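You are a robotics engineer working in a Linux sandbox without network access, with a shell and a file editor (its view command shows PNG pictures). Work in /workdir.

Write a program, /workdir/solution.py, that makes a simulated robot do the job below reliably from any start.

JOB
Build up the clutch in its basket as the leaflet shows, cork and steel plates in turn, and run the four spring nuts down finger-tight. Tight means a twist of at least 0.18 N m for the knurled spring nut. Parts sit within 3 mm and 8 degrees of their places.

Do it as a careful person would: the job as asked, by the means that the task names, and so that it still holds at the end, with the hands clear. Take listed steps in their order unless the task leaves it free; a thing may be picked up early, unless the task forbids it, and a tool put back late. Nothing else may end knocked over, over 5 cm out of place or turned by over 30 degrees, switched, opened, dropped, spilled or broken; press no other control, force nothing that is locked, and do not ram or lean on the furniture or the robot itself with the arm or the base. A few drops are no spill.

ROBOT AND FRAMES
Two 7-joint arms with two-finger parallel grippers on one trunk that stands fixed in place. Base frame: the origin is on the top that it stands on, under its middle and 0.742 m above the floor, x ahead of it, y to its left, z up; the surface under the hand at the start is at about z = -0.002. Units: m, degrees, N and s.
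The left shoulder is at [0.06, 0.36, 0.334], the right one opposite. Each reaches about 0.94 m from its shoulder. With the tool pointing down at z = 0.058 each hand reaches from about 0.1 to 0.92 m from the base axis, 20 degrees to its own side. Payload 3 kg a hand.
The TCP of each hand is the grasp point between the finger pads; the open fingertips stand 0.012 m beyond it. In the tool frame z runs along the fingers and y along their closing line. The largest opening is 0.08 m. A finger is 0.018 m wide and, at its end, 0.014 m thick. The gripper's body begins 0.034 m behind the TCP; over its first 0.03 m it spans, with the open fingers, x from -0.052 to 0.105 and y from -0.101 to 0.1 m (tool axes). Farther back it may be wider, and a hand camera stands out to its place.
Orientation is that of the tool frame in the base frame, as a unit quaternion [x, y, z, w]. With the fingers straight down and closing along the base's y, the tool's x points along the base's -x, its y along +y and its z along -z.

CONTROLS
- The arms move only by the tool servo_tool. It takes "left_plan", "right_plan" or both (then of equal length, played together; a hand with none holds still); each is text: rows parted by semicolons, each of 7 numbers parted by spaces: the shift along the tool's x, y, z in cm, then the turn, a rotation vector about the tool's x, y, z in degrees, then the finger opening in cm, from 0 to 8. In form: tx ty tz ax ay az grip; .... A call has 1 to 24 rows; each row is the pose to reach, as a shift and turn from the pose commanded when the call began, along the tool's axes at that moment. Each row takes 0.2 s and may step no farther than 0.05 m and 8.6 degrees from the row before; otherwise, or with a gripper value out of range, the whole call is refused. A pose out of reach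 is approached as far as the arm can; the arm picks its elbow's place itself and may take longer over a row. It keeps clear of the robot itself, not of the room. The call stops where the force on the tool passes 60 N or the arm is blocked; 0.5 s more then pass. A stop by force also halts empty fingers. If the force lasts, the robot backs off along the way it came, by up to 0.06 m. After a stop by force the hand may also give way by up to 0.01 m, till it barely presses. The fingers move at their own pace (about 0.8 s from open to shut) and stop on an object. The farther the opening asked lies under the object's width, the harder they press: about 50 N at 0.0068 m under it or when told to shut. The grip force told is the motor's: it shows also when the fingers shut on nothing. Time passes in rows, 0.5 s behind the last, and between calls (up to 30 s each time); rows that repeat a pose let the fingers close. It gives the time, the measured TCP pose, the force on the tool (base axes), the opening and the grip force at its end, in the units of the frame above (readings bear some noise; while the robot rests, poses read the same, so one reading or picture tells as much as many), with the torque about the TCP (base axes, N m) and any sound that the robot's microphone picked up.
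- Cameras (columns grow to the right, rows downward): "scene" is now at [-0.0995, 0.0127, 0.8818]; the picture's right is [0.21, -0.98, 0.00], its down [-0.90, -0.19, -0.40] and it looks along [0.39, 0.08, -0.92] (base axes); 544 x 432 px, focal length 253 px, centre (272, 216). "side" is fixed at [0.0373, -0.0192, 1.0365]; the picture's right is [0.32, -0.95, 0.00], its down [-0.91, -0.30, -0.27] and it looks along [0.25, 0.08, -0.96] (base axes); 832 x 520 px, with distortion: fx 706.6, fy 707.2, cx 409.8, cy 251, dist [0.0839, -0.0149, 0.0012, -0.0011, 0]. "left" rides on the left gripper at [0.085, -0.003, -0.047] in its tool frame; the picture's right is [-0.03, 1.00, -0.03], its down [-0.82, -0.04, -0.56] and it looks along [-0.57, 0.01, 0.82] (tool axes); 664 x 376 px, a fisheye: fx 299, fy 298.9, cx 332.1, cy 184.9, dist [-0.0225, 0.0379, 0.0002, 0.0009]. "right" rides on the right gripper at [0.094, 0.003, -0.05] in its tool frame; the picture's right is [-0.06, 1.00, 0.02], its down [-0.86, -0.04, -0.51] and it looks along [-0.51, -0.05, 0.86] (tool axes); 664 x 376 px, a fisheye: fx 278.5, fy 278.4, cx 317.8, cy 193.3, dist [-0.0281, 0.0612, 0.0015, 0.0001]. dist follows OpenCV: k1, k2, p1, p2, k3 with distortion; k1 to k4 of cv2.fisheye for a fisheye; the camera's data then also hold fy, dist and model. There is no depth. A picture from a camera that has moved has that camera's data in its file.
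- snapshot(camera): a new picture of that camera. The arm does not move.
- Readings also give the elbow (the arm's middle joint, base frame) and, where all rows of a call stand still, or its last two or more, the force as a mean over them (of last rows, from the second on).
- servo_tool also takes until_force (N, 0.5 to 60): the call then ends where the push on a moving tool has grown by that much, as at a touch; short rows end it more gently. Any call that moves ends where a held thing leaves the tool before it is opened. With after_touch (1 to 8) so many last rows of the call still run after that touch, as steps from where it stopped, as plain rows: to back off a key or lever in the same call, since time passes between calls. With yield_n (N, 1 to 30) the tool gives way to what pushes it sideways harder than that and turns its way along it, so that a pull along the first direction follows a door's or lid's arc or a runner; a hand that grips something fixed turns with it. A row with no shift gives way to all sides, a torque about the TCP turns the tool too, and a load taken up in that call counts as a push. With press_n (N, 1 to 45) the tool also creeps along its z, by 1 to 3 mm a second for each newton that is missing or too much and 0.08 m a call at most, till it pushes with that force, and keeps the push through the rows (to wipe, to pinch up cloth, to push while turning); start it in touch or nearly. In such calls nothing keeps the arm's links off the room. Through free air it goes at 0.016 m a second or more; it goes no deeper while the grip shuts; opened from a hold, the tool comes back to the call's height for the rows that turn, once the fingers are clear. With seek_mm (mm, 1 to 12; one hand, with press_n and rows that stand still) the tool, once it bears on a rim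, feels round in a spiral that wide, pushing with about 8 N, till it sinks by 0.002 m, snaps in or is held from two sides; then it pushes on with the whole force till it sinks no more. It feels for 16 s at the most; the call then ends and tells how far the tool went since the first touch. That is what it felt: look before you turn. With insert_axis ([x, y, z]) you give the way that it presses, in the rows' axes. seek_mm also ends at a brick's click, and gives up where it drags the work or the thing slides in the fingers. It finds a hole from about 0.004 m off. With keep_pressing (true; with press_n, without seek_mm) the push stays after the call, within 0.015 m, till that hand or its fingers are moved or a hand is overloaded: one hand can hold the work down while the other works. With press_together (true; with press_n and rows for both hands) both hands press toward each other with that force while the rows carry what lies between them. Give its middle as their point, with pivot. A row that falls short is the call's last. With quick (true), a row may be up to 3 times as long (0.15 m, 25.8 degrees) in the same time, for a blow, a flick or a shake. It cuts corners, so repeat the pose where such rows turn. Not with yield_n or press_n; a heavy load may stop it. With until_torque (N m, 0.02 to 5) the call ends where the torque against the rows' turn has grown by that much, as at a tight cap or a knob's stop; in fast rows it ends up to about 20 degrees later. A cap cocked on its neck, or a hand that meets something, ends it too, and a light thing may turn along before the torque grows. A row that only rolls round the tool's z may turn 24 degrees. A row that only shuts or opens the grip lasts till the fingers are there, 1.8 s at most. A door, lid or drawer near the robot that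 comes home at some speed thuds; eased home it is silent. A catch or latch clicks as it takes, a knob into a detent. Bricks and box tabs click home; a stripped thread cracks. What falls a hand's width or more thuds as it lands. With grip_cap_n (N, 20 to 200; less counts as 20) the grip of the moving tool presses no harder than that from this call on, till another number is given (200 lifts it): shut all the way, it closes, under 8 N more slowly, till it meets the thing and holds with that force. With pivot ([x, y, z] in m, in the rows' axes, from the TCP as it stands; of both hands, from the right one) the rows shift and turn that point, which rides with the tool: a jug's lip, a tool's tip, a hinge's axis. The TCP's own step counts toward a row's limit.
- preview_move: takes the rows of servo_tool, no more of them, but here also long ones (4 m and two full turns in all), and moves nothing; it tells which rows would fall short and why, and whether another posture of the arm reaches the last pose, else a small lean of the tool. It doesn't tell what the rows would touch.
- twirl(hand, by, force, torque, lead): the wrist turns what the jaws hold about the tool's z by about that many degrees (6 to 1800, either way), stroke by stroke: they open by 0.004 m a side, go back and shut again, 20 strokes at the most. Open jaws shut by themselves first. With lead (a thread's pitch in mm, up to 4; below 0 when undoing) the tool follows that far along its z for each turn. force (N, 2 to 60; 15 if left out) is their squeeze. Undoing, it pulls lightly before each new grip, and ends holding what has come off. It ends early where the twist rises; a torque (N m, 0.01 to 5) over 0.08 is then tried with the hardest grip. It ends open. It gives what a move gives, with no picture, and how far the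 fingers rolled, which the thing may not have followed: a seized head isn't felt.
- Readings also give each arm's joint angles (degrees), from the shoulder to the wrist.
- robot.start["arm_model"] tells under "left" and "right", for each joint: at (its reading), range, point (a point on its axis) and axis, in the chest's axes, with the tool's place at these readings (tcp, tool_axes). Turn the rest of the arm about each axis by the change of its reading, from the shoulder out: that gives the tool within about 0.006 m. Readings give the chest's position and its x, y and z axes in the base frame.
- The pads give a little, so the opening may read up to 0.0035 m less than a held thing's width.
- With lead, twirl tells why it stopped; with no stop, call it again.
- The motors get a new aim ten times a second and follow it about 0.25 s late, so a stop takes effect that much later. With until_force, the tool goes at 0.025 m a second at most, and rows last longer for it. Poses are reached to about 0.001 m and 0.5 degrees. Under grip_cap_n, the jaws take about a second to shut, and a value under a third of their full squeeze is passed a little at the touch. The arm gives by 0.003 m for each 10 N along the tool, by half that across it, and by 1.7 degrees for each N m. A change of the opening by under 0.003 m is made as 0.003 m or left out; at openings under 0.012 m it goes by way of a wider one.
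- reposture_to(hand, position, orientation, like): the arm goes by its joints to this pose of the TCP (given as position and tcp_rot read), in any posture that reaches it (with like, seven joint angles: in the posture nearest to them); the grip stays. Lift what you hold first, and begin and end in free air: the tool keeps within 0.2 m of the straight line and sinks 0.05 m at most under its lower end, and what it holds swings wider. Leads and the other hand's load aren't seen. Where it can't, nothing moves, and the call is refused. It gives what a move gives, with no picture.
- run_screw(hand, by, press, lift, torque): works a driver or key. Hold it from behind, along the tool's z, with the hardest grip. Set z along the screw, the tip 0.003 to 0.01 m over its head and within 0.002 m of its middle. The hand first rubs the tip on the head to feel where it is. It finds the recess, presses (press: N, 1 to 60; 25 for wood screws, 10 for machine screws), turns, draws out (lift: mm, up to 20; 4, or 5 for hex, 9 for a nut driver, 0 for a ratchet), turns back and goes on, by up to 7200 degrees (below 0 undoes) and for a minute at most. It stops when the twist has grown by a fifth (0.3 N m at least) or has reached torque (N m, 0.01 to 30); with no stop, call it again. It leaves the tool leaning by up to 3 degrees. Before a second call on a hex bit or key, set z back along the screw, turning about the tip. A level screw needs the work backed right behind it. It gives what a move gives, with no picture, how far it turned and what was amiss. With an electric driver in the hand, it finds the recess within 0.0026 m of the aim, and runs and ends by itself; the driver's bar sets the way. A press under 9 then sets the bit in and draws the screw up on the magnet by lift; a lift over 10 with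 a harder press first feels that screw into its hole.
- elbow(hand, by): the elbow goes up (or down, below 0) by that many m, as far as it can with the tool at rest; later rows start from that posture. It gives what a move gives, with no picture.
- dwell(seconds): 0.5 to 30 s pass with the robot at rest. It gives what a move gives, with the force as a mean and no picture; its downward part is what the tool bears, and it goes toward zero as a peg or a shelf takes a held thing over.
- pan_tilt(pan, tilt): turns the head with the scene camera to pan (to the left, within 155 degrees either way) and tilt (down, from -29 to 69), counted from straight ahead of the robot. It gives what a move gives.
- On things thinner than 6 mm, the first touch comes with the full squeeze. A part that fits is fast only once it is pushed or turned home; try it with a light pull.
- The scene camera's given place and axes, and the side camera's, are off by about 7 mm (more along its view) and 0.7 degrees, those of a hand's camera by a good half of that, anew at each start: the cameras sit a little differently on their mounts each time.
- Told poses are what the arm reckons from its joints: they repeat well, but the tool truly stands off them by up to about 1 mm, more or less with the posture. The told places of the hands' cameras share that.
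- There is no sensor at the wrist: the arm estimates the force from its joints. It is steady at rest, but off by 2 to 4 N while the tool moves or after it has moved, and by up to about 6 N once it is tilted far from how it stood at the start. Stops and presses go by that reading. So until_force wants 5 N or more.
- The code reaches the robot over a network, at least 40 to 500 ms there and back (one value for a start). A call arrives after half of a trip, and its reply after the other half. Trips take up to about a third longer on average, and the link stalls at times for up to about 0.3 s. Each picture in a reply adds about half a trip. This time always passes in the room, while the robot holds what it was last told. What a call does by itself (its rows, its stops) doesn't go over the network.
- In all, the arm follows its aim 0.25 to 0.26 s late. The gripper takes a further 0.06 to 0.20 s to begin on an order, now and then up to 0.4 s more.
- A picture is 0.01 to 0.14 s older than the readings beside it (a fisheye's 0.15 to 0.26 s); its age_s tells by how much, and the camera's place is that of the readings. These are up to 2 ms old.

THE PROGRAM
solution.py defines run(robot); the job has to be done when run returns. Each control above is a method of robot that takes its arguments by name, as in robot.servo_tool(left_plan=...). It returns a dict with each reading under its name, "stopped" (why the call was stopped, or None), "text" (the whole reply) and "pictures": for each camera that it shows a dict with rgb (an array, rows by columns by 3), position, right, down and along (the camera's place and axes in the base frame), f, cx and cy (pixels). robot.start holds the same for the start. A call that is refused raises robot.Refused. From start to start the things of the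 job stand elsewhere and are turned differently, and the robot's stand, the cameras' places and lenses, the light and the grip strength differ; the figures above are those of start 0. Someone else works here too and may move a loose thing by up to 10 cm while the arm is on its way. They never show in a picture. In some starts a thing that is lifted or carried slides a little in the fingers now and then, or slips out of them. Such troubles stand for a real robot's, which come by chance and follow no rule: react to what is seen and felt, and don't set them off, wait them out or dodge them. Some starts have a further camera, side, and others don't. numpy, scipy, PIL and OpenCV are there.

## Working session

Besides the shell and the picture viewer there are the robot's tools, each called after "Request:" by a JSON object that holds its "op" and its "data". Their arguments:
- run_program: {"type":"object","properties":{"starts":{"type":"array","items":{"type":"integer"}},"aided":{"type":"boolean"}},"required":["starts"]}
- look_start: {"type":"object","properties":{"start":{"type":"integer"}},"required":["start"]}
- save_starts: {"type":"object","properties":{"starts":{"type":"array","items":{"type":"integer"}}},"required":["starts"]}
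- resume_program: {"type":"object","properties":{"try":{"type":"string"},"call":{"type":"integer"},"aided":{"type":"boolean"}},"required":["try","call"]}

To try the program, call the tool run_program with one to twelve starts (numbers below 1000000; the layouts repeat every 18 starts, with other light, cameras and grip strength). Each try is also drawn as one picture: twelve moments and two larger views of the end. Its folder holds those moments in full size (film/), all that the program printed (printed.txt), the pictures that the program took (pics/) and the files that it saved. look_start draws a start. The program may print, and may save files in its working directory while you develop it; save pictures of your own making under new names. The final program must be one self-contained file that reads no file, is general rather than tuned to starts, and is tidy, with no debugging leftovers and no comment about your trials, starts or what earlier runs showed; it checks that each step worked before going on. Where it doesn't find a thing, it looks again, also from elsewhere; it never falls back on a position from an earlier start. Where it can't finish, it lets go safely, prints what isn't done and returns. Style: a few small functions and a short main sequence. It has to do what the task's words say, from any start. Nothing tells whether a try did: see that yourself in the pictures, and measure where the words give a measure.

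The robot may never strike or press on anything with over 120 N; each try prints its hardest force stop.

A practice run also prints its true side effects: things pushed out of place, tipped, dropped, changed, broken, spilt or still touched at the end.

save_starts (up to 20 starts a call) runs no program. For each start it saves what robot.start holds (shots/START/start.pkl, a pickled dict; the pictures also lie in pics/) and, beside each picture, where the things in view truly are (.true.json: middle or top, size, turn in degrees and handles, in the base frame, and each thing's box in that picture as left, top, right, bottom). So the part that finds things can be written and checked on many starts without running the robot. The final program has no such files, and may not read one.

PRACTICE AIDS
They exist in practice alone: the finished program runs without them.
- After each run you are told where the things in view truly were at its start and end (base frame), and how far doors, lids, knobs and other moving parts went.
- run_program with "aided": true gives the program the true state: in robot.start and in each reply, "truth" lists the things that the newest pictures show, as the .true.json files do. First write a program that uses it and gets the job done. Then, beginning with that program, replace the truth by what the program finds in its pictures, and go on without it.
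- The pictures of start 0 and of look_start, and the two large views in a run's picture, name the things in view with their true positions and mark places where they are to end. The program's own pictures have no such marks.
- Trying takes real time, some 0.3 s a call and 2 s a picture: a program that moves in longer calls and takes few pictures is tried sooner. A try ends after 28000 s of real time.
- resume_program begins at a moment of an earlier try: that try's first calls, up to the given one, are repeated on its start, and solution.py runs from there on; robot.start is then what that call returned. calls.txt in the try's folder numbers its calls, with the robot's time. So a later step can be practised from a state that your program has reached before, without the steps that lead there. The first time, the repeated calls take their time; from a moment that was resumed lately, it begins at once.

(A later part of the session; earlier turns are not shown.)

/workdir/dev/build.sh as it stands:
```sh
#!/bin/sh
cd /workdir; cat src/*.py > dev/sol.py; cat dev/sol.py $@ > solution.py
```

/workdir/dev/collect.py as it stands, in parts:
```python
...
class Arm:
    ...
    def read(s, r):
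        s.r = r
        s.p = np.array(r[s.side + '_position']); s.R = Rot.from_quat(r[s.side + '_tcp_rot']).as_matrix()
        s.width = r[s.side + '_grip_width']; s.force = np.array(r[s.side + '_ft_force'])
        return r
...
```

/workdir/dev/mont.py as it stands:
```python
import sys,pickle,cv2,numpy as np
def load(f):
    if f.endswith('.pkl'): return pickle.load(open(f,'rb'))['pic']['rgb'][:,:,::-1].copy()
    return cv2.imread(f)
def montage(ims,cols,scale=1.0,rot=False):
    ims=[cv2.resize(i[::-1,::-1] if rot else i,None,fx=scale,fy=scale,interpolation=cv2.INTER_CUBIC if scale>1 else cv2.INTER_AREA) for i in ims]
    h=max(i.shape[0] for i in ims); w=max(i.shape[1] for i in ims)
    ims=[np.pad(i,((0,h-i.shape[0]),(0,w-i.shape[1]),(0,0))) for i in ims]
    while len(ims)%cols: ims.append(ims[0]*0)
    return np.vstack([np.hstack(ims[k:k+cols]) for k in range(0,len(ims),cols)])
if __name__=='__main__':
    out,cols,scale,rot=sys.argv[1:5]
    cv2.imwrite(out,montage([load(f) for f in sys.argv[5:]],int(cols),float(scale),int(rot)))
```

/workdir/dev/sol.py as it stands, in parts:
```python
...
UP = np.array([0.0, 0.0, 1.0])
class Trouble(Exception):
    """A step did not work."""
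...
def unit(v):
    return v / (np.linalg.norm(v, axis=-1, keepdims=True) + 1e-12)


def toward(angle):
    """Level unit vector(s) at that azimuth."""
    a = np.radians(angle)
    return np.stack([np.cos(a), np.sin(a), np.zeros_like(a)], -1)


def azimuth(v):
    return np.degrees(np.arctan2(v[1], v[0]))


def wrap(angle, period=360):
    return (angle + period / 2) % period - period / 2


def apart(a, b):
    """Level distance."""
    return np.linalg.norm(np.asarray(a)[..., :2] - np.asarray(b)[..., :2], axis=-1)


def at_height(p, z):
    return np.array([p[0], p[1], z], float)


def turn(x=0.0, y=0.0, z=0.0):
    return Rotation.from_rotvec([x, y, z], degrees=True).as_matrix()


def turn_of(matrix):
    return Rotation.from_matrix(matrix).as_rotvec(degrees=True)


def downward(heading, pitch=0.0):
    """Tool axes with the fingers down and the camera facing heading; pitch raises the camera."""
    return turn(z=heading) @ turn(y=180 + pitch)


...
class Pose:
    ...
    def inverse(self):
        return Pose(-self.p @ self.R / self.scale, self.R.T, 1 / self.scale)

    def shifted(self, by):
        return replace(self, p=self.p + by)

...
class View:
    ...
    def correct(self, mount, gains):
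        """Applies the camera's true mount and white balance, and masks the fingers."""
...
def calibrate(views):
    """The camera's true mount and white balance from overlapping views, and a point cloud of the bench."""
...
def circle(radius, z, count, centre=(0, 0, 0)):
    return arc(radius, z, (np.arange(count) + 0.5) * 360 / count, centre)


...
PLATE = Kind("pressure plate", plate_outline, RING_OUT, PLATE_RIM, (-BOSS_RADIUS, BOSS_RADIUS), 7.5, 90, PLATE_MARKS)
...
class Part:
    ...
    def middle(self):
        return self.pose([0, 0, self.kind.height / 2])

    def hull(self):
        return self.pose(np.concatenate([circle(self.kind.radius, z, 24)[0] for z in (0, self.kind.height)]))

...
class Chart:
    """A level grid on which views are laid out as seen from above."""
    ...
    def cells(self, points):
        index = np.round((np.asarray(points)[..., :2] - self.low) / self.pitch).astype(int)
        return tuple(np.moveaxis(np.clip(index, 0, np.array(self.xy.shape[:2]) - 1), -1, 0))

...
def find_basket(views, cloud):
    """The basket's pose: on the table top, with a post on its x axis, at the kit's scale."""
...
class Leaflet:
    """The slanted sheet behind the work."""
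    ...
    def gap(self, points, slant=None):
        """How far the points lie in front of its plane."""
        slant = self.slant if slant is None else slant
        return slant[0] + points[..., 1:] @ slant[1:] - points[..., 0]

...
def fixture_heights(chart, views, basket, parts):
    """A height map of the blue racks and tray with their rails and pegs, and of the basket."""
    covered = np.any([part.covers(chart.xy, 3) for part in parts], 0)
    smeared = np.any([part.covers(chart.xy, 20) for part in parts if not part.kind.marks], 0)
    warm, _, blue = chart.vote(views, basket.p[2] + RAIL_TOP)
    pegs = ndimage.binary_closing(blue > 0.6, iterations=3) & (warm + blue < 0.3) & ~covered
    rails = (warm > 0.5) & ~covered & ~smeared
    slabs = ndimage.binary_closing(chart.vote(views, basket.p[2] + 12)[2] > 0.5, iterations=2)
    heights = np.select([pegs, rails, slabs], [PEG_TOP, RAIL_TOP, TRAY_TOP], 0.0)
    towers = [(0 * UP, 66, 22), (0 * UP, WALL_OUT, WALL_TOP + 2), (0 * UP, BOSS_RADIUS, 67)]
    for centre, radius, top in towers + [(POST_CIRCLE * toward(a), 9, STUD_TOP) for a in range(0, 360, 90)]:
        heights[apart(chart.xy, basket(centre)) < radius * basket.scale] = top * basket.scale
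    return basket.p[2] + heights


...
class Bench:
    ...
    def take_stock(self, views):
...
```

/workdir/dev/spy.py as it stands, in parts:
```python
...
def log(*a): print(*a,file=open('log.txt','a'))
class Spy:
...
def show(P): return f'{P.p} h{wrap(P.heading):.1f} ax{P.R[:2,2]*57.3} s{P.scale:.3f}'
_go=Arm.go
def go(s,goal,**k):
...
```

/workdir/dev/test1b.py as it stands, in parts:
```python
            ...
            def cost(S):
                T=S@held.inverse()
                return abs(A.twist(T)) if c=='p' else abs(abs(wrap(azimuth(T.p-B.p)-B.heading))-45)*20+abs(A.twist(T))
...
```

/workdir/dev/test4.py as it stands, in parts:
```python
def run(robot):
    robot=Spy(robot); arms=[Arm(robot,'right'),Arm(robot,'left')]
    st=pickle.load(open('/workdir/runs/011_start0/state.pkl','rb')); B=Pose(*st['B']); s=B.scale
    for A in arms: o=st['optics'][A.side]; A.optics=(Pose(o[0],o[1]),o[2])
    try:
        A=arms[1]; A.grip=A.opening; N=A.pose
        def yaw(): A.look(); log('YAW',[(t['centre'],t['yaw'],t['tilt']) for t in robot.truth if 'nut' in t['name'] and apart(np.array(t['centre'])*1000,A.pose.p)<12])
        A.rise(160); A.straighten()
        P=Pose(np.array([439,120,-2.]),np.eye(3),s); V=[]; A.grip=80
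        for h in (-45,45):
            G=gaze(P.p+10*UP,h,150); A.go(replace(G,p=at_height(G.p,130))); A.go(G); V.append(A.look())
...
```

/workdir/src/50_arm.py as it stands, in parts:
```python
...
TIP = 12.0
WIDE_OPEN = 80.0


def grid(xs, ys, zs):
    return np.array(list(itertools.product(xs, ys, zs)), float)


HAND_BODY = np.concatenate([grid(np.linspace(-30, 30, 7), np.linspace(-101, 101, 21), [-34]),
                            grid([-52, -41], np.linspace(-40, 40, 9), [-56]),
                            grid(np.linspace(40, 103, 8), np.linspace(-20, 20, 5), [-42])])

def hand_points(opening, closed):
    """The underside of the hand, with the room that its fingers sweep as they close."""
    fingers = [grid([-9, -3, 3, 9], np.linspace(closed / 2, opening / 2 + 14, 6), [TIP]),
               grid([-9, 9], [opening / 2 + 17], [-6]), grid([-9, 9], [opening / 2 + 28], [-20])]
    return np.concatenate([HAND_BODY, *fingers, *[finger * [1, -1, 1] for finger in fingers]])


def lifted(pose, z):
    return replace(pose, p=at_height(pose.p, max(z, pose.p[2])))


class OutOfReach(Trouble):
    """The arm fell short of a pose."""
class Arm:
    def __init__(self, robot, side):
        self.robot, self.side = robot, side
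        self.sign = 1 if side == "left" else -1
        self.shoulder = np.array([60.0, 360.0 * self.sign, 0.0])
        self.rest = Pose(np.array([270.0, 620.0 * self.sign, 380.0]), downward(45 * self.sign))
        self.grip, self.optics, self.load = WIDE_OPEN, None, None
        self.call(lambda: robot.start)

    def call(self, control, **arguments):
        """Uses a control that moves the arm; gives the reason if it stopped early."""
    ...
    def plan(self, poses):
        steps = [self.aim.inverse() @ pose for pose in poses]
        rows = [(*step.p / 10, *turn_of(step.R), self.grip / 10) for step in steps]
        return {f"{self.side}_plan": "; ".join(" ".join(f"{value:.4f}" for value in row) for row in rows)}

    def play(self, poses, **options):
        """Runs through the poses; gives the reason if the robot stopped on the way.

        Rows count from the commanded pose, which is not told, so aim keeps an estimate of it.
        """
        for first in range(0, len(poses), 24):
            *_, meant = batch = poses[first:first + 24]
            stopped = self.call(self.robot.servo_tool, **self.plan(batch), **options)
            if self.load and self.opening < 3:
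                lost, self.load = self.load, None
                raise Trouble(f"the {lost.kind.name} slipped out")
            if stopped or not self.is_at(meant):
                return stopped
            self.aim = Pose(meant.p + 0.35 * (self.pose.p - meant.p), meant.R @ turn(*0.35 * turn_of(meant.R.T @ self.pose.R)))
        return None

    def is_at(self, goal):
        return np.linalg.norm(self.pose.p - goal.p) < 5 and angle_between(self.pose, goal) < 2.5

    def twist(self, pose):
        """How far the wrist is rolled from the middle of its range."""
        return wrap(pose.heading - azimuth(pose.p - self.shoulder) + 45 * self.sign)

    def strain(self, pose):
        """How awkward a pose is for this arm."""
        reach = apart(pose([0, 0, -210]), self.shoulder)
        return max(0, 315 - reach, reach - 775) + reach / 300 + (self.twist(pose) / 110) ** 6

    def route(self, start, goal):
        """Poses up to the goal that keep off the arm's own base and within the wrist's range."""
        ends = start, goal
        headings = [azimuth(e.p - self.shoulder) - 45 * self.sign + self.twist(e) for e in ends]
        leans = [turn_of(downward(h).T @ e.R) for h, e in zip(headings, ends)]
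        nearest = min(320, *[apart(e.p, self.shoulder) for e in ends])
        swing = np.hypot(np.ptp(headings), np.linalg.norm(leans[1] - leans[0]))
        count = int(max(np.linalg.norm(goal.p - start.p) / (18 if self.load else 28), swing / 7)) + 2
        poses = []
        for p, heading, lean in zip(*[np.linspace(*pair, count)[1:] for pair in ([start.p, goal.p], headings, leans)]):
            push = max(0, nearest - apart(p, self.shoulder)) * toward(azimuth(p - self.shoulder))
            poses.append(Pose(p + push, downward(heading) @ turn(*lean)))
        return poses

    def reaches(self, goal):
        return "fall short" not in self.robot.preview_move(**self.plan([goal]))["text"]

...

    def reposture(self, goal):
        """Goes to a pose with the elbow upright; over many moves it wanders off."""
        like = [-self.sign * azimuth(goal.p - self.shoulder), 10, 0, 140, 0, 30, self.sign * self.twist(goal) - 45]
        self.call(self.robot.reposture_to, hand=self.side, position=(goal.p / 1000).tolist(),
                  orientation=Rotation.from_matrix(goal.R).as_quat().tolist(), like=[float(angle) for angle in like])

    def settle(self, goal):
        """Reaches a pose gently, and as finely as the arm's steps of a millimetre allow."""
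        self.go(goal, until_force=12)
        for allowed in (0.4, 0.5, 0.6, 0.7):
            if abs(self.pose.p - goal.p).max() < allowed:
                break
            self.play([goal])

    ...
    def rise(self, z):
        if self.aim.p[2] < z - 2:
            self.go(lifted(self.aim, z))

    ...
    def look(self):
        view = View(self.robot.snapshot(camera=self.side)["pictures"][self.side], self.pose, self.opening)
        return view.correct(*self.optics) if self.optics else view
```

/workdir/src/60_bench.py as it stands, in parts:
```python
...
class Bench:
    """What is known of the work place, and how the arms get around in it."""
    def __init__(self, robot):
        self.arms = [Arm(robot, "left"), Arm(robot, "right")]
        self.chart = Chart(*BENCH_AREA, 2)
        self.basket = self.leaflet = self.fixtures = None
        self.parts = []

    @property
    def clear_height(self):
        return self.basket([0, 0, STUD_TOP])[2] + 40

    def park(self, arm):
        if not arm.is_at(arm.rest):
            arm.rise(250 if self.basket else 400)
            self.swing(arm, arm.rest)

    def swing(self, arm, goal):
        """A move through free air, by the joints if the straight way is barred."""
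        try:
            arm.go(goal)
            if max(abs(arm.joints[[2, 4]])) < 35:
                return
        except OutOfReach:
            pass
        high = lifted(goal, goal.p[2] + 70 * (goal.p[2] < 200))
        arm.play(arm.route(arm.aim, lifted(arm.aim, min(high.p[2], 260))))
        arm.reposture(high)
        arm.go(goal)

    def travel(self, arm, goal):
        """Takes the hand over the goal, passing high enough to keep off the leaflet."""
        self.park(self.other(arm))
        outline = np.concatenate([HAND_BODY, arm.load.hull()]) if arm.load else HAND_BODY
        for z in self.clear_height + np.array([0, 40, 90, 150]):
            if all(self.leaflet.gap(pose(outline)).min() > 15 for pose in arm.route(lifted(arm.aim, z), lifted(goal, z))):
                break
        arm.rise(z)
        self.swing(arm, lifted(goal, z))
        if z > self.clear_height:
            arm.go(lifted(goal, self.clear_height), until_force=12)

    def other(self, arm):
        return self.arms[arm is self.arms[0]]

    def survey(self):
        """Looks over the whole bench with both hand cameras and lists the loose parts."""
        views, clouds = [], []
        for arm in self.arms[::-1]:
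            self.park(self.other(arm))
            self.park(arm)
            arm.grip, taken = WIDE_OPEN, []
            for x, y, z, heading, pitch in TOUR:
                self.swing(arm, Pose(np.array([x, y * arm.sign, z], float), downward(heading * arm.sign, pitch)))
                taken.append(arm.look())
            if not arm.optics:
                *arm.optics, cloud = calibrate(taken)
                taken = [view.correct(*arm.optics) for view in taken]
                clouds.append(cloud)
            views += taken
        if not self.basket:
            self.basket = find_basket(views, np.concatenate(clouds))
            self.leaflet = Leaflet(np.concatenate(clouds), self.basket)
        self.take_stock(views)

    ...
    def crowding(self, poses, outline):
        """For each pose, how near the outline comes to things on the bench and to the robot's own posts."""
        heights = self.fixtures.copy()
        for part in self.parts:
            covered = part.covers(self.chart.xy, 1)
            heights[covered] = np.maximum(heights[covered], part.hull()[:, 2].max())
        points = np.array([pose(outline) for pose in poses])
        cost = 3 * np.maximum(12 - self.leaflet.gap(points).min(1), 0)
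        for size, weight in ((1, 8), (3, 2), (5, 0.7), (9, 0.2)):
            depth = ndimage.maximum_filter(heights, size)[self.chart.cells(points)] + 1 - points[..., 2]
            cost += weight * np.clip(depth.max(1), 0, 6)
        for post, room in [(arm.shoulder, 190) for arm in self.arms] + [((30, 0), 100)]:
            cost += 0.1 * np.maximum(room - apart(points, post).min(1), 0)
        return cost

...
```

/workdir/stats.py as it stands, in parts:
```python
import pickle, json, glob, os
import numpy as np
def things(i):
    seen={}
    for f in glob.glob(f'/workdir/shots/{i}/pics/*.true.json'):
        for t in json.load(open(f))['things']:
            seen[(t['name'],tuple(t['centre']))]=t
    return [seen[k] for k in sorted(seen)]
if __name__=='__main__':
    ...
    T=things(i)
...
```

```bash
cd /workdir
python - <<'E'
p='src/50_arm.py'; s=open(p).read()
s=s.replace('''WIDE_OPEN = 80.0
''','''WIDE_OPEN = 80.0
MAST, OPEN_GROUND = np.array([20.0, 0.0, 0.0]), np.array([320.0, 0.0, 0.0])
''')
s=s.replace('''np.linspace(-20, 20, 5), [-42])])''','''np.linspace(-20, 20, 5), [-42]),
                            circle(55, -110, 8)[0], circle(55, -290, 8)[0]])''')
s=s.replace('''        self.rest = Pose(np.array([270.0, 620.0 * self.sign, 380.0]), downward(45 * self.sign))
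''','''        self.posts = np.array([self.shoulder, self.shoulder * [1, -1, 1], MAST])
        self.rest = Pose(np.array([380.0, 275.0 * self.sign, 630.0]), downward(-45 * self.sign))
''')
s=s.replace('''        steps = [self.aim.inverse() @ pose for pose in poses]
        rows = [(*step.p / 10, *turn_of(step.R), self.grip / 10) for step in steps]
''','''        rows, angles = [], np.zeros(3)
        for step in (self.aim.inverse() @ pose for pose in poses):
            short = turn_of(step.R)
            angles = min(short, short - 360 * unit(short), key=lambda way: np.linalg.norm(way - angles))
            rows.append((*step.p / 10, *angles, self.grip / 10))
''')
s=s.replace('''            if self.load and self.opening < 3:''','''            if self.load and (self.opening < 3 or "left the tool" in str(stopped)):''')
a=s.index('    def strain'); b=s.index('    def route')
s=s[:a]+'''    def strain(self, pose):
        """How awkward a pose is for this arm."""
        own, other, mast = apart(pose([0, 0, -210]), self.posts)
        return max(0, 295 - own, own - 765, 215 - other, 135 - mast) / 3 + own / 300 + (self.twist(pose) / 110) ** 6

    def in_open(self, pose):
        """The pose drawn toward the middle of the bench until the hand has room to turn."""
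        places = np.linspace(pose.p, at_height(OPEN_GROUND, pose.p[2]), 30)
        return replace(pose, p=next(p for p in places if all(apart(p, self.posts) > (305, 270, 190))))

'''+s[b:]
a=s.index('    def reaches'); b=s.index('    def reposture')
s=s[:a]+'''    def detour(self, start, goal):
        """A route that does its turning in the open."""
        stops = start, self.in_open(start), self.in_open(goal), goal
        return [pose for leg in itertools.pairwise(stops) for pose in self.route(*leg)]

    def manages(self, poses):
        return "fall short" not in self.robot.preview_move(**self.plan(poses))["text"]

    def follow(self, poses, **options):
        stopped = self.play(poses, **options)
        if stopped:
            raise Trouble(stopped)
        if not self.is_at(poses[-1]):
            raise OutOfReach(f"the {self.side} hand fell short")

    def go(self, goal, **options):
        self.follow(self.route(self.aim, goal), **options)

    def swing(self, goal, slack=30):
        """A move high above the bench that ends with the elbow upright; over many moves it wanders off."""
        self.play(self.route(self.aim, lifted(self.aim, min(goal.p[2], 190))))
        self.play(self.detour(self.aim, goal))
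        if not self.is_at(goal) or abs(self.joints[2]) > slack:
            self.reposture(goal, [-self.sign * azimuth(goal.p - self.shoulder), 0, 0, 130, 0, 50, self.sign * self.twist(goal) - 45])

'''+s[b:]
a=s.index('    def reposture'); b=s.index('        self.call(self.robot.reposture_to')
s=s[:a]+'''    def reposture(self, goal, like):
'''+s[b:]
open(p,'w').write(s)

p='src/60_bench.py'; s=open(p).read()
a=s.index('    def park'); b=s.index('    def other')
s=s[:a]+'''    def park(self, arm):
        if not arm.is_at(arm.rest):
            arm.swing(arm.rest, slack=10)

    def way_over(self, arm, goal):
        """Poses that take the hand over the goal, passing high enough to keep off the leaflet."""
        outline = np.concatenate([HAND_BODY, arm.load.hull()]) if arm.load else HAND_BODY
        for z in self.clear_height + np.array([0, 40, 90, 150]):
            way = arm.detour(lifted(arm.aim, z), lifted(goal, z))
            if all(self.leaflet.gap(pose(outline)).min() > 15 for pose in way):
                break
        return way

    def travel(self, arm, goal):
        """Takes the hand over the goal, if it can go on to the goal from there."""
        self.park(self.other(arm))
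        if abs(arm.joints[2]) > 35:
            arm.swing(replace(arm.aim, p=OPEN_GROUND + 230 * UP), slack=10)
        way = self.way_over(arm, goal)
        if not arm.manages([*way[::len(way) // 20 + 1], way[-1], goal]):
            raise OutOfReach("the way is barred")
        arm.rise(way[-1].p[2])
        arm.follow(way)
        if not arm.is_at(lifted(goal, self.clear_height)):
            arm.go(lifted(goal, self.clear_height), until_force=12)

'''+s[b:]
s=s.replace('''        views, clouds = [], []
''','''        views, clouds = [], []
''')
s=s.replace('''            self.park(self.other(arm))
            self.park(arm)
''','''            self.park(self.other(arm))
''')
s=s.replace('self.swing(arm, Pose(np.array([x, y','arm.swing(Pose(np.array([x, y')
s=s.replace('''        self.parts = []

''','''        self.parts = []
        for arm in self.arms:
            arm.rise(400)
            self.park(arm)

''',1)
a=s.index('        for post, room in [(arm.shoulder')
s=s[:a]+'''        for post, room in zip(self.arms[0].posts, (180, 180, 100)):
            cost += 0.1 * np.maximum(room - apart(points, post).min(1), 0)
        return cost

    def approach(self, poses, costs, arms=None):
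        """Brings a hand over the cheapest pose that it can reach; gives the arm and that pose's number."""
        arms = arms or self.arms
        table = np.array([costs + [arm.strain(pose) for pose in poses] + arm.is_at(arm.rest) for arm in arms])
        cameras = np.array([pose([90, 0, -100]) for pose in poses])
        for _ in range(40):
            which, number = np.unravel_index(np.argmin(table), table.shape)
            try:
                self.travel(arms[which], poses[number])
                return arms[which], number
            except OutOfReach:
                table[which] += 40 * np.exp(-apart(cameras, cameras[number]) / 15)
        raise OutOfReach("no hand gets there")

    def look_at(self, point, count=3):
        """Views of a point from close by and from different sides."""
        z = max(self.clear_height, point[2] + 70)
        choices = grid(range(0, 360, 20), (10, 70), (-60, 0, 60))
        poses = [Pose(at_height(point - turn(z=heading) @ (ahead, aside, 0), z), downward(heading)) for heading, ahead, aside in choices]
        bearings = np.array([azimuth(pose([90, 0, 0]) - point) for pose in poses])
        costs, views, arms = self.crowding(poses, HAND_BODY) + abs(choices[:, 1:]).sum(1) / 30, [], None
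        for arm in self.arms:
            arm.grip = WIDE_OPEN
        for _ in range(count):
            arm, number = self.approach(poses, costs, arms)
            views.append(arm.look())
            away = abs(wrap(bearings - bearings[number]))
            costs, arms = costs + np.maximum(70 - away, 0) ** 2 / 150 + away / 100, [arm]
        return views


'''
open(p,'w').write(s)
p='dev/spy.py'; s=open(p).read()
a=s.index('_go=Arm.go')
s=s[:a]+'''_follow=Arm.follow
def follow(s,poses,**k):
    try: _follow(s,poses,**k)
    except OutOfReach:
        log('SHORT',s.side,show(poses[-1])); raise
Arm.follow=follow
'''
open(p,'w').write(s)
E
cat > dev/test5.py <<'E'
def grasps(part):
    k=part.kind; s=part.pose.scale; out=[]; cost=[]
    for a in np.arange(0,360,k.period)+45*(k is PLATE):
        p=part.pose(np.mean(k.span)*toward(a)+k.level*UP)+TIP*UP
        for f in ((90,-90) if k.span[0]>0 else (90,)):
            for lean in ((0,) if k.marks else (0,-15,15,-25,30,42)):
                out.append(Pose(p+abs(lean)/20*UP,downward(part.pose.heading+a+f,lean))); cost.append(abs(lean)/5)
    return out,np.array(cost)
def run(robot):
    robot=Spy(robot)
    try:
        b=Bench(robot)
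        b.survey(); log('basket',show(b.basket))
        pickle.dump(dict(B=(b.basket.p,b.basket.R,b.basket.scale)),open('state.pkl','wb'))
        plates=[p for p in b.parts if p.kind.marks]
        b.parts=[p for p in b.parts if p.kind.marks or all(apart(p.middle,q.middle)>75 or p.middle[2]<b.basket.p[2]+13 for q in plates)]
        for part in sorted(b.parts,key=lambda p:-p.middle[1]-1000*bool(p.kind.marks)):
            log('=====',part.kind.name,part.middle,'firstpic',robot.pics+1)
            try:
                if not part.kind.marks: part.pose=replace(part.pose,p=at_height(part.pose.p,b.basket.p[2]+15*(part.pose.p[2]>b.basket.p[2]+8)))
                V=b.look_at(part.middle,2 if part.kind.marks else 3)
                b.parts.remove(part); G,c=grasps(part); w=part.kind.width*b.basket.scale
                costs=c+b.crowding(G,hand_points(w+10,w))
                if not part.kind.marks: b.parts.append(part)
                for a in b.arms: a.grip=w+10
                arm,k=b.approach(G,costs); log('GRASP',arm.side,show(G[k]),np.array([costs[k],costs.min(),arm.strain(G[k])]))
                arm.settle(G[k].shifted(28*UP)); arm.look(); arm.rise(b.clear_height)
            except Trouble as e: log('TROUBLE',e); print('TROUBLE',part.kind.name,part.middle,str(e)[:60])
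        for a in b.arms: b.park(a)
    except Exception: log(traceback.format_exc()); print('FAILED')
E
sh dev/build.sh dev/spy.py dev/test5.py && python -c "import solution" && python --version
```

```text
Python 3.13.15
```

Request:
{"op": "run_program", "data": {"starts": [2,4,7,10,17,37], "aided": true}}

```text
start 2: the program ran to its end; ended at 603 s after 337 calls; force stops 0; side effects: none; picture: runs/019_start2/film.png
truly, at the start (base frame, m): cork-lined plate middle [0.275, 0.19, 0.014], turned -100.0 degrees; toothed steel plate middle [0.244, -0.284, 0.013], turned -103.0 degrees; cork-lined plate middle [0.289, 0.342, 0.014], turned -82.0 degrees; toothed steel plate middle [0.394, -0.292, 0.013], turned -98.0 degrees; cork-lined plate middle [0.44, 0.332, 0.014], turned -80.0 degrees; pressure plate middle [0.427, 0.182, 0.021], turned -96.0 degrees; brass thrust button middle [0.068, -0.115, 0.004], turned -77.0 degrees; clutch spring middle [0.128, 0.063, 0.004], turned 151.0 degrees; clutch spring middle [0.302, -0.18, 0.019], turned -48.0 degrees; clutch spring middle [0.456, -0.19, 0.004], turned -26.0 degrees; clutch spring middle [0.147, -0.045, 0.004], turned 69.0 degrees; knurled spring nut middle [0.363, 0.017, -0.001], turned 19.0 degrees; knurled spring nut middle [0.409, -0.045, -0.001], turned 40.0 degrees; knurled spring nut middle [0.341, 0.107, -0.001], turned -27.0 degrees; knurled spring nut middle [0.386, -0.383, -0.001], turned 84.0 degrees; clutch pack leaflet middle [0.591, -0.082, 0.129], turned -95.0 degrees
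truly, at the end (base frame, m): cork-lined plate middle [0.275, 0.19, 0.014], turned -100.0 degrees; toothed steel plate middle [0.244, -0.284, 0.013], turned -103.0 degrees; cork-lined plate middle [0.289, 0.342, 0.014], turned -82.0 degrees; toothed steel plate middle [0.394, -0.292, 0.013], turned -98.0 degrees; cork-lined plate middle [0.44, 0.332, 0.014], turned -80.0 degrees; pressure plate middle [0.427, 0.182, 0.021], turned -96.0 degrees; brass thrust button middle [0.068, -0.115, 0.004], turned -77.0 degrees; clutch spring middle [0.128, 0.063, 0.004], turned 151.0 degrees; clutch spring middle [0.302, -0.18, 0.019], turned -48.0 degrees; clutch spring middle [0.456, -0.19, 0.004], turned -26.0 degrees; clutch spring middle [0.147, -0.045, 0.004], turned 69.0 degrees; knurled spring nut middle [0.363, 0.017, -0.001], turned 19.0 degrees; knurled spring nut middle [0.409, -0.045, -0.001], turned 40.0 degrees; knurled spring nut middle [0.341, 0.107, -0.001], turned -27.0 degrees; knurled spring nut middle [0.386, -0.383, -0.001], turned 84.0 degrees

start 4: the program ran to its end; ended at 556 s after 324 calls; force stops 0; side effects: none; picture: runs/019_start4/film.png
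truly, at the start (base frame, m): cork-lined plate middle [0.301, 0.194, 0.017], turned -90.0 degrees; toothed steel plate middle [0.242, -0.297, 0.016], turned -92.0 degrees; cork-lined plate middle [0.305, 0.344, 0.017], turned -102.0 degrees; toothed steel plate middle [0.399, -0.316, 0.016], turned -109.0 degrees; cork-lined plate middle [0.445, 0.293, 0.017], turned -101.0 degrees; pressure plate middle [0.436, 0.174, 0.024], turned -101.0 degrees; brass thrust button middle [0.412, 0.026, 0.007], turned 7.0 degrees; clutch spring middle [0.243, -0.378, 0.007], turned -22.0 degrees; clutch spring middle [0.388, -0.23, 0.004], turned -6.0 degrees; clutch spring middle [0.287, -0.086, 0.007], turned -81.0 degrees; clutch spring middle [0.178, -0.049, 0.007], turned 180.0 degrees; knurled spring nut middle [0.163, -0.2, 0.002], turned -137.0 degrees; knurled spring nut middle [0.136, -0.16, 0.002], turned 74.0 degrees; knurled spring nut middle [0.155, 0.097, 0.002], turned 162.0 degrees; knurled spring nut middle [0.146, -0.003, 0.002], turned -6.0 degrees; clutch pack leaflet middle [0.604, -0.051, 0.135], turned -98.0 degrees
truly, at the end (base frame, m): cork-lined plate middle [0.301, 0.194, 0.017], turned -90.0 degrees; toothed steel plate middle [0.242, -0.297, 0.016], turned -92.0 degrees; cork-lined plate middle [0.305, 0.344, 0.017], turned -102.0 degrees; toothed steel plate middle [0.399, -0.316, 0.016], turned -109.0 degrees; cork-lined plate middle [0.445, 0.293, 0.017], turned -101.0 degrees; pressure plate middle [0.436, 0.174, 0.024], turned -101.0 degrees; brass thrust button middle [0.412, 0.026, 0.007], turned 7.0 degrees; clutch spring middle [0.243, -0.378, 0.007], turned -22.0 degrees; clutch spring middle [0.388, -0.23, 0.004], turned -6.0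 degrees; clutch spring middle [0.287, -0.086, 0.007], turned -81.0 degrees; clutch spring middle [0.178, -0.049, 0.007], turned 180.0 degrees; knurled spring nut middle [0.163, -0.2, 0.002], turned -137.0 degrees; knurled spring nut middle [0.136, -0.16, 0.002], turned 74.0 degrees; knurled spring nut middle [0.155, 0.097, 0.002], turned 162.0 degrees; knurled spring nut middle [0.146, -0.003, 0.002], turned -6.0 degrees

start 7: the program ran to its end; ended at 681 s after 359 calls; force stops 0; side effects: none; picture: runs/019_start7/film.png
truly, at the start (base frame, m): cork-lined plate middle [0.259, 0.249, 0.011], turned -83.0 degrees; toothed steel plate middle [0.241, -0.231, 0.01], turned -91.0 degrees; cork-lined plate middle [0.27, 0.377, 0.011], turned -93.0 degrees; toothed steel plate middle [0.374, -0.23, 0.01], turned -88.0 degrees; cork-lined plate middle [0.405, 0.395, 0.011], turned -91.0 degrees; pressure plate middle [0.415, 0.244, 0.018], turned -88.0 degrees; brass thrust button middle [0.312, 0.017, 0.001], turned -106.0 degrees; clutch spring middle [0.263, -0.073, 0.016], turned -65.0 degrees; clutch spring middle [0.205, -0.309, 0.001], turned 156.0 degrees; clutch spring middle [0.46, 0.016, 0.001], turned 21.0 degrees; clutch spring middle [0.471, -0.025, 0.001], turned 89.0 degrees; knurled spring nut middle [0.391, 0.085, -0.004], turned 69.0 degrees; knurled spring nut middle [0.169, -0.077, -0.004], turned -101.0 degrees; knurled spring nut middle [0.386, 0.131, -0.004], turned 145.0 degrees; knurled spring nut middle [0.327, 0.123, -0.004], turned 75.0 degrees; clutch pack leaflet middle [0.586, 0.077, 0.125], turned -91.0 degrees
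truly, at the end (base frame, m): cork-lined plate middle [0.259, 0.249, 0.011], turned -83.0 degrees; toothed steel plate middle [0.241, -0.231, 0.01], turned -91.0 degrees; cork-lined plate middle [0.27, 0.377, 0.011], turned -93.0 degrees; toothed steel plate middle [0.374, -0.23, 0.01], turned -88.0 degrees; cork-lined plate middle [0.405, 0.395, 0.011], turned -91.0 degrees; pressure plate middle [0.415, 0.244, 0.018], turned -88.0 degrees; brass thrust button middle [0.312, 0.017, 0.001], turned -106.0 degrees; clutch spring middle [0.263, -0.073, 0.016], turned -65.0 degrees; clutch spring middle [0.205, -0.309, 0.001], turned 156.0 degrees; clutch spring middle [0.46, 0.016, 0.001], turned 21.0 degrees; clutch spring middle [0.471, -0.025, 0.001], turned 89.0 degrees; knurled spring nut middle [0.391, 0.085, -0.004], turned 69.0 degrees; knurled spring nut middle [0.169, -0.077, -0.004], turned -101.0 degrees; knurled spring nut middle [0.386, 0.131, -0.004], turned 145.0 degrees; knurled spring nut middle [0.327, 0.123, -0.004], turned 75.0 degrees
TROUBLE spring nut [328.   122.    -3.78] stopped in row 3 (left hand): the force on the tool changed

start 10: the program ran to its end; ended at 710 s after 377 calls; force stops 0; side effects: none; picture: runs/019_start10/film.png
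truly, at the start (base frame, m): cork-lined plate middle [0.256, 0.254, 0.012], turned -100.0 degrees; toothed steel plate middle [0.3, -0.236, 0.011], turned -85.0 degrees; cork-lined plate middle [0.238, 0.393, 0.012], turned -82.0 degrees; toothed steel plate middle [0.431, -0.229, 0.011], turned -100.0 degrees; cork-lined plate middle [0.394, 0.412, 0.012], turned -81.0 degrees; pressure plate middle [0.425, 0.254, 0.019], turned -77.0 degrees; brass thrust button middle [0.22, -0.172, 0.002], turned -25.0 degrees; clutch spring middle [0.455, 0.123, 0.002], turned 142.0 degrees; clutch spring middle [0.159, 0.057, 0.002], turned -138.0 degrees; clutch spring middle [0.334, -0.333, 0.002], turned 50.0 degrees; clutch spring middle [0.347, -0.07, 0.018], turned 107.0 degrees; knurled spring nut middle [0.155, 0.231, -0.003], turned 82.0 degrees; knurled spring nut middle [0.192, -0.084, -0.003], turned -177.0 degrees; knurled spring nut middle [0.372, 0.04, -0.003], turned -98.0 degrees; knurled spring nut middle [0.302, 0.001, -0.003], turned 76.0 degrees; clutch pack leaflet middle [0.609, 0.103, 0.122], turned -85.0 degrees
truly, at the end (base frame, m): cork-lined plate middle [0.256, 0.254, 0.012], turned -100.0 degrees; toothed steel plate middle [0.3, -0.236, 0.011], turned -85.0 degrees; cork-lined plate middle [0.238, 0.393, 0.012], turned -82.0 degrees; toothed steel plate middle [0.431, -0.229, 0.011], turned -100.0 degrees; cork-lined plate middle [0.394, 0.412, 0.012], turned -81.0 degrees; pressure plate middle [0.425, 0.254, 0.019], turned -77.0 degrees; brass thrust button middle [0.22, -0.172, 0.002], turned -25.0 degrees; clutch spring middle [0.455, 0.123, 0.002], turned 142.0 degrees; clutch spring middle [0.159, 0.057, 0.002], turned -138.0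 degrees; clutch spring middle [0.334, -0.333, 0.002], turned 50.0 degrees; clutch spring middle [0.347, -0.07, 0.018], turned 107.0 degrees; knurled spring nut middle [0.155, 0.231, -0.003], turned 82.0 degrees; knurled spring nut middle [0.192, -0.084, -0.003], turned -177.0 degrees; knurled spring nut middle [0.372, 0.04, -0.003], turned -98.0 degrees; knurled spring nut middle [0.302, 0.001, -0.003], turned 76.0 degrees

start 17: the program ran to its end; ended at 654 s after 353 calls; force stops 0; side effects: none; picture: runs/019_start17/film.png
truly, at the start (base frame, m): cork-lined plate middle [0.306, 0.24, 0.014], turned -80.0 degrees; toothed steel plate middle [0.267, -0.265, 0.013], turned -89.0 degrees; cork-lined plate middle [0.296, 0.368, 0.014], turned -94.0 degrees; toothed steel plate middle [0.385, -0.276, 0.013], turned -108.0 degrees; cork-lined plate middle [0.457, 0.354, 0.014], turned -88.0 degrees; pressure plate middle [0.435, 0.209, 0.021], turned -96.0 degrees; brass thrust button middle [0.363, 0.005, 0.004], turned -117.0 degrees; clutch spring middle [0.298, -0.184, 0.001], turned 177.0 degrees; clutch spring middle [0.211, 0.011, 0.004], turned 72.0 degrees; clutch spring middle [0.353, 0.08, 0.004], turned -85.0 degrees; clutch spring middle [0.411, 0.021, 0.004], turned -130.0 degrees; knurled spring nut middle [0.407, -0.355, -0.001], turned -167.0 degrees; knurled spring nut middle [0.179, 0.074, -0.001], turned -28.0 degrees; knurled spring nut middle [0.296, -0.038, -0.001], turned -18.0 degrees; knurled spring nut middle [0.229, -0.356, -0.001], turned 55.0 degrees; clutch pack leaflet middle [0.609, 0.038, 0.13], turned -96.0 degrees
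truly, at the end (base frame, m): cork-lined plate middle [0.306, 0.24, 0.014], turned -80.0 degrees; toothed steel plate middle [0.267, -0.265, 0.013], turned -89.0 degrees; cork-lined plate middle [0.296, 0.368, 0.014], turned -94.0 degrees; toothed steel plate middle [0.385, -0.276, 0.013], turned -108.0 degrees; cork-lined plate middle [0.457, 0.354, 0.014], turned -88.0 degrees; pressure plate middle [0.435, 0.209, 0.021], turned -96.0 degrees; brass thrust button middle [0.363, 0.005, 0.004], turned -117.0 degrees; clutch spring middle [0.298, -0.184, 0.001], turned 177.0 degrees; clutch spring middle [0.211, 0.011, 0.004], turned 72.0 degrees; clutch spring middle [0.353, 0.08, 0.004], turned -85.0 degrees; clutch spring middle [0.411, 0.021, 0.004], turned -130.0 degrees; knurled spring nut middle [0.407, -0.355, -0.001], turned -167.0 degrees; knurled spring nut middle [0.179, 0.074, -0.001], turned -28.0 degrees; knurled spring nut middle [0.296, -0.038, -0.001], turned -18.0 degrees; knurled spring nut middle [0.229, -0.356, -0.001], turned 55.0 degrees
TROUBLE cork plate [296.52 368.39  14.28] the left hand fell short

start 37: the program ran to its end; ended at 502 s after 300 calls; force stops 0; side effects: none; picture: runs/019_start37/film.png
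truly, at the start (base frame, m): cork-lined plate middle [0.242, 0.199, 0.019], turned -83.0 degrees; toothed steel plate middle [0.275, -0.298, 0.018], turned -84.0 degrees; cork-lined plate middle [0.243, 0.337, 0.019], turned -96.0 degrees; toothed steel plate middle [0.429, -0.289, 0.018], turned -94.0 degrees; cork-lined plate middle [0.368, 0.335, 0.019], turned -87.0 degrees; pressure plate middle [0.385, 0.188, 0.026], turned -78.0 degrees; brass thrust button middle [0.434, -0.052, 0.008], turned -1.0 degrees; clutch spring middle [0.342, 0.043, 0.009], turned 75.0 degrees; clutch spring middle [0.396, 0.112, 0.009], turned -18.0 degrees; clutch spring middle [0.294, -0.146, 0.024], turned -11.0 degrees; knurled spring nut middle [0.419, -0.019, 0.004], turned 53.0 degrees; knurled spring nut middle [0.331, -0.071, 0.004], turned -32.0 degrees; knurled spring nut middle [0.514, -0.233, 0.004], turned 133.0 degrees; knurled spring nut middle [0.22, -0.074, 0.004], turned 179.0 degrees; clutch pack leaflet middle [0.579, 0.094, 0.122], turned -87.0 degrees; large gear middle [0.413, -0.516, 0.008], turned -91.0 degrees
truly, at the end (base frame, m): cork-lined plate middle [0.242, 0.199, 0.019], turned -83.0 degrees; toothed steel plate middle [0.275, -0.298, 0.018], turned -84.0 degrees; cork-lined plate middle [0.243, 0.337, 0.019], turned -96.0 degrees; toothed steel plate middle [0.429, -0.289, 0.018], turned -94.0 degrees; cork-lined plate middle [0.368, 0.335, 0.019], turned -87.0 degrees; pressure plate middle [0.385, 0.188, 0.026], turned -78.0 degrees; brass thrust button middle [0.434, -0.052, 0.008], turned -1.0 degrees; clutch spring middle [0.342, 0.043, 0.009], turned 75.0 degrees; clutch spring middle [0.396, 0.112, 0.009], turned -18.0 degrees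; clutch spring middle [0.294, -0.146, 0.024], turned -11.0 degrees; clutch spring middle [0.149, -0.027, 0.009], turned 170.0 degrees; knurled spring nut middle [0.419, -0.019, 0.004], turned 53.0 degrees; knurled spring nut middle [0.331, -0.071, 0.004], turned -32.0 degrees; knurled spring nut middle [0.514, -0.233, 0.004], turned 133.0 degrees; knurled spring nut middle [0.22, -0.074, 0.004], turned 179.0 degrees
```

```bash
cd /workdir/runs; cat > ../dev/lg.sh <<'E'
#!/bin/sh
grep -v ' pic ' | sed -e "s/{'until_force': \([0-9]*\)}/uf\1/" -e 's/ Mz [-0-9.]*//' -e 's/  */ /g' -e 's/preview_move every row is in reach/pv ok/' -e 's/the force on the tool changed by as much as was asked/TOUCH/' | cut -c1-${1:-200}
E
chmod +x ../dev/lg.sh; for d in 019_*; do echo $d $(grep -c 'would fall' $d/log.txt) $(grep -c SHORT $d/log.txt) $(grep -c repos $d/log.txt); grep GRASP $d/log.txt | awk -F'[][]' '{split($6,a," "); if (a[1]+a[3]>12) print}'; done; grep -B7 TROUBLE 019_start7/log.txt 019_start17/log.txt -h | ../dev/lg.sh
```

```text
019_start10 0 0 9
GRASP right [276.89 363.31  19.13] h53.3 ax[0. 0.] s1.000 [40.03 24.22  2.56]
GRASP left [438.   446.     6.05] h0.0 ax[ 0. -0.] s1.000 [65.4  65.4   1.29]
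GRASP left [194.   428.     8.15] h-15.0 ax[-37.03   9.92] s1.000 [17.36 13.43  8.71]
GRASP right [300.     2.     6.05] h105.0 ax[-0.  0.] s1.000 [65.4  65.4   1.45]
GRASP right [ 570.  -466.    21.8] h0.0 ax[14.83 -0.  ] s1.000 [81.3  81.3   1.56]
019_start17 0 1 12
GRASP left [ 224.12 -253.34   22.36] h-104.1 ax[-0. -0.] s1.000 [7.36 7.36 8.54]
GRASP left [352.    78.    14.61] h-150.0 ax[-0. -0.] s1.000 [46.45 46.45  1.38]
GRASP left [212.    10.    14.61] h-135.0 ax[-0. -0.] s1.000 [65.4  65.4   1.27]
019_start2 0 0 14
GRASP right [295.64 294.89  21.66] h-172.4 ax[-0. -0.] s1.000 [40.59 40.59  2.4 ]
GRASP left [393.75 323.5   22.04] h-80.2 ax[ 0. -0.] s1.000 [36.42 36.42  1.12]
GRASP right [ 350.68 -297.73   22.06] h97.1 ax[-0.  0.] s1.000 [36.21 36.21  0.99]
019_start37 0 0 6
GRASP right [279.61 365.72  27.23] h128.6 ax[-0.  0.] s1.000 [49.17 48.59  2.53]
GRASP right [ 386.26 -296.33   27.8 ] h100.7 ax[-0.  0.] s1.000 [37.61 37.61  1.11]
GRASP left [ 281.43 -253.21   29.13] h170.8 ax[-0.  0.] s1.000 [23.56 23.56  2.27]
GRASP left [396.   112.    21.65] h-90.0 ax[ -0.   -24.22] s1.000 [24.22 24.22  1.24]
GRASP right [ 514.   -234.     15.56] h0.0 ax[14.83 -0.  ] s1.000 [95.72 95.72  1.42]
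019_start4 0 0 11
GRASP left [399.   302.54  26.39] h-101.0 ax[-0. -0.] s1.000 [27.77 27.77  1.15]
GRASP left [ 271.12 -328.     25.16] h-136.5 ax[-0. -0.] s1.000 [44.44 44.44  2.89]
GRASP right [ 356.83 -313.34   25.09] h86.1 ax[0. 0.] s1.000 [11.17 11.17  1.  ]
GRASP left [ 164.   -200.     13.23] h-105.0 ax[ -3.84 -14.33] s1.000 [11.7   6.11  1.74]
GRASP right [ 388.   -230.     19.55] h90.0 ax[ -0.   -28.65] s1.000 [13.34 13.34  1.35]
GRASP left [ 244.  -376.    18.8] h-165.0 ax[-14.33  -3.84] s1.000 [12.42  9.44  2.54]
019_start7 4 0 10
GRASP left [357.64 396.39  19.58] h-91.0 ax[-0. -0.] s1.000 [17.4  17.4   1.01]
GRASP right [302.24 340.95  20.36] h41.6 ax[0. 0.] s1.000 [25.94  1.86  2.57]
GRASP right [212.13 242.87  20.18] h97.2 ax[-0.  0.] s1.000 [11.72 11.72  9.74]
GRASP right [ 332.24 -242.2    19.48] h107.0 ax[-0.  0.] s1.000 [33.27 33.27  0.99]
GRASP left [ 231.49 -188.54   19.22] h-166.5 ax[-0. -0.] s1.000 [36.39 36.39  1.92]
GRASP left [212.   426.     8.25] h30.0 ax[-33.2  -19.17] s1.000 [80.18 72.14  1.03]
GRASP left [460.   404.     6.15] h0.0 ax[ 0. -0.] s1.000 [65.4  65.4   1.34]
GRASP left [328.   122.     6.15] h-90.0 ax[-0. -0.] s1.000 [65.4  65.4   1.19]
 #224 pv ok
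 #225 t439 servo l [317.7 122.3 109.1] h-0.1 [-0.11 -0.23] F [-0.9, -0.9, 0.2] w79.9 0.1 [ 18 -4 26 165 5 18 39] 
 #227 pv ok
 #228 t445 servo l [328.3 122.1 108.9] h-90.0 [0.16 0. ] F [-0.8, -0.4, -2.6] w27.7 0.1 [ 23 -2 19 164 3 19 -51] 
GRASP left [328. 122. 6.15] h-90.0 ax[-0. -0.] s1.000 [65.4 65.4 1.19]
 #229 t448 servo l uf12 [328.3 122.2 47.8] h-89.8 [ 0.32 -0.16] F [-1.4, -0.7, 1.3] w27.7 0.3 [ 27 12 11 161 -16 7 -37] TOUCH 
TROUBLE stopped in row 3 (left hand): TOUCH; the commanded pose now lies on the row's line, as far along as the tool got
--
 #74 t136 servo l [381.8 335.7 189.8] h-159.7 [-0.04 0.23] F [1.0, 0.9, 0.9] w29.7 0.0 [ 33 -30 -35 168 -26 40 -137] 
 #75 t140 servo l [319.3 -0. 229.7] h-159.7 [-0.04 0.23] F [1.5, 2.5, 0.6] w29.7 0.0 [ 62 -9 -8 146 -2 43 -104] 
 #76 pv ok
 #77 t144 servo l [344.9 365.5 112.7] h-94.1 [ 0.23 -0.41] F [0.1, -1.0, 2.4] w29.7 0.1 [ 45 -22 -62 173 -48 26 -64] 
GRASP left [345.17 365.12 22.59] h-93.8 ax[-0. -0.] s1.000 [7.36 7.36 4.22]
 #78 t146 servo l uf12 [344.8 364.9 73.7] h-94.1 [ 0.32 -0.17] F [-0.2, -0.2, 2.7] w29.7 0.1 [ 65 -5 -76 174 -31 9 -75] 
SHORT left [345.17 365.12 50.59] h-93.8 ax[-0. -0.] s1.000
TROUBLE the left hand fell short
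```

```bash
cd /workdir && grep basket runs/019_start7/log.txt; sed -i 's/rails = (warm > 0.5) & ~covered & ~smeared/rails = (warm > 0.3) \& (blue < 0.15) \& ~covered \& ~smeared/' src/45_find.py && cd dev && sh build.sh && cat >> data.py <<'E'
def bench(run,first=1):
    import sol
    views=[V(run,k) for k in range(first,first+18)]; clouds=[]
    for vs in (views[:9],views[9:]):
        *o,c=sol.calibrate(vs); clouds.append(c)
        for v in vs: v.correct(*o)
    b=object.__new__(sol.Bench); b.chart=sol.Chart(*sol.BENCH_AREA,2); cloud=np.concatenate(clouds)
    b.basket=sol.find_basket(views,cloud); b.leaflet=sol.Leaflet(cloud,b.basket); b.take_stock(views); return b,views
E
cat > t6.py <<'E'
from data import *
from sol import *
ims=[]
for n in (2,7,37):
    b,views=bench('019_start%d'%n)
    im=cv2.applyColorMap(np.clip((b.fixtures-b.basket.p[2])*9,0,255).astype(np.uint8),cv2.COLORMAP_TURBO); im=cv2.resize(im,None,fx=3,fy=3,interpolation=0)
    for p in b.parts: cv2.circle(im,tuple(int(c)*3+1 for c in b.chart.cells(p.middle)[::-1]),int(p.kind.radius*1.5*b.basket.scale),(255,255,255),1)
    ims.append(im[200:750][::-1,::-1])
cv2.imwrite('/workdir/v/a.png',montage(ims,1,.8))
E
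python t6.py
```

```text
basket [259.82  82.94  -9.47] h178.9 ax[ 0. -0.] s1.033
```

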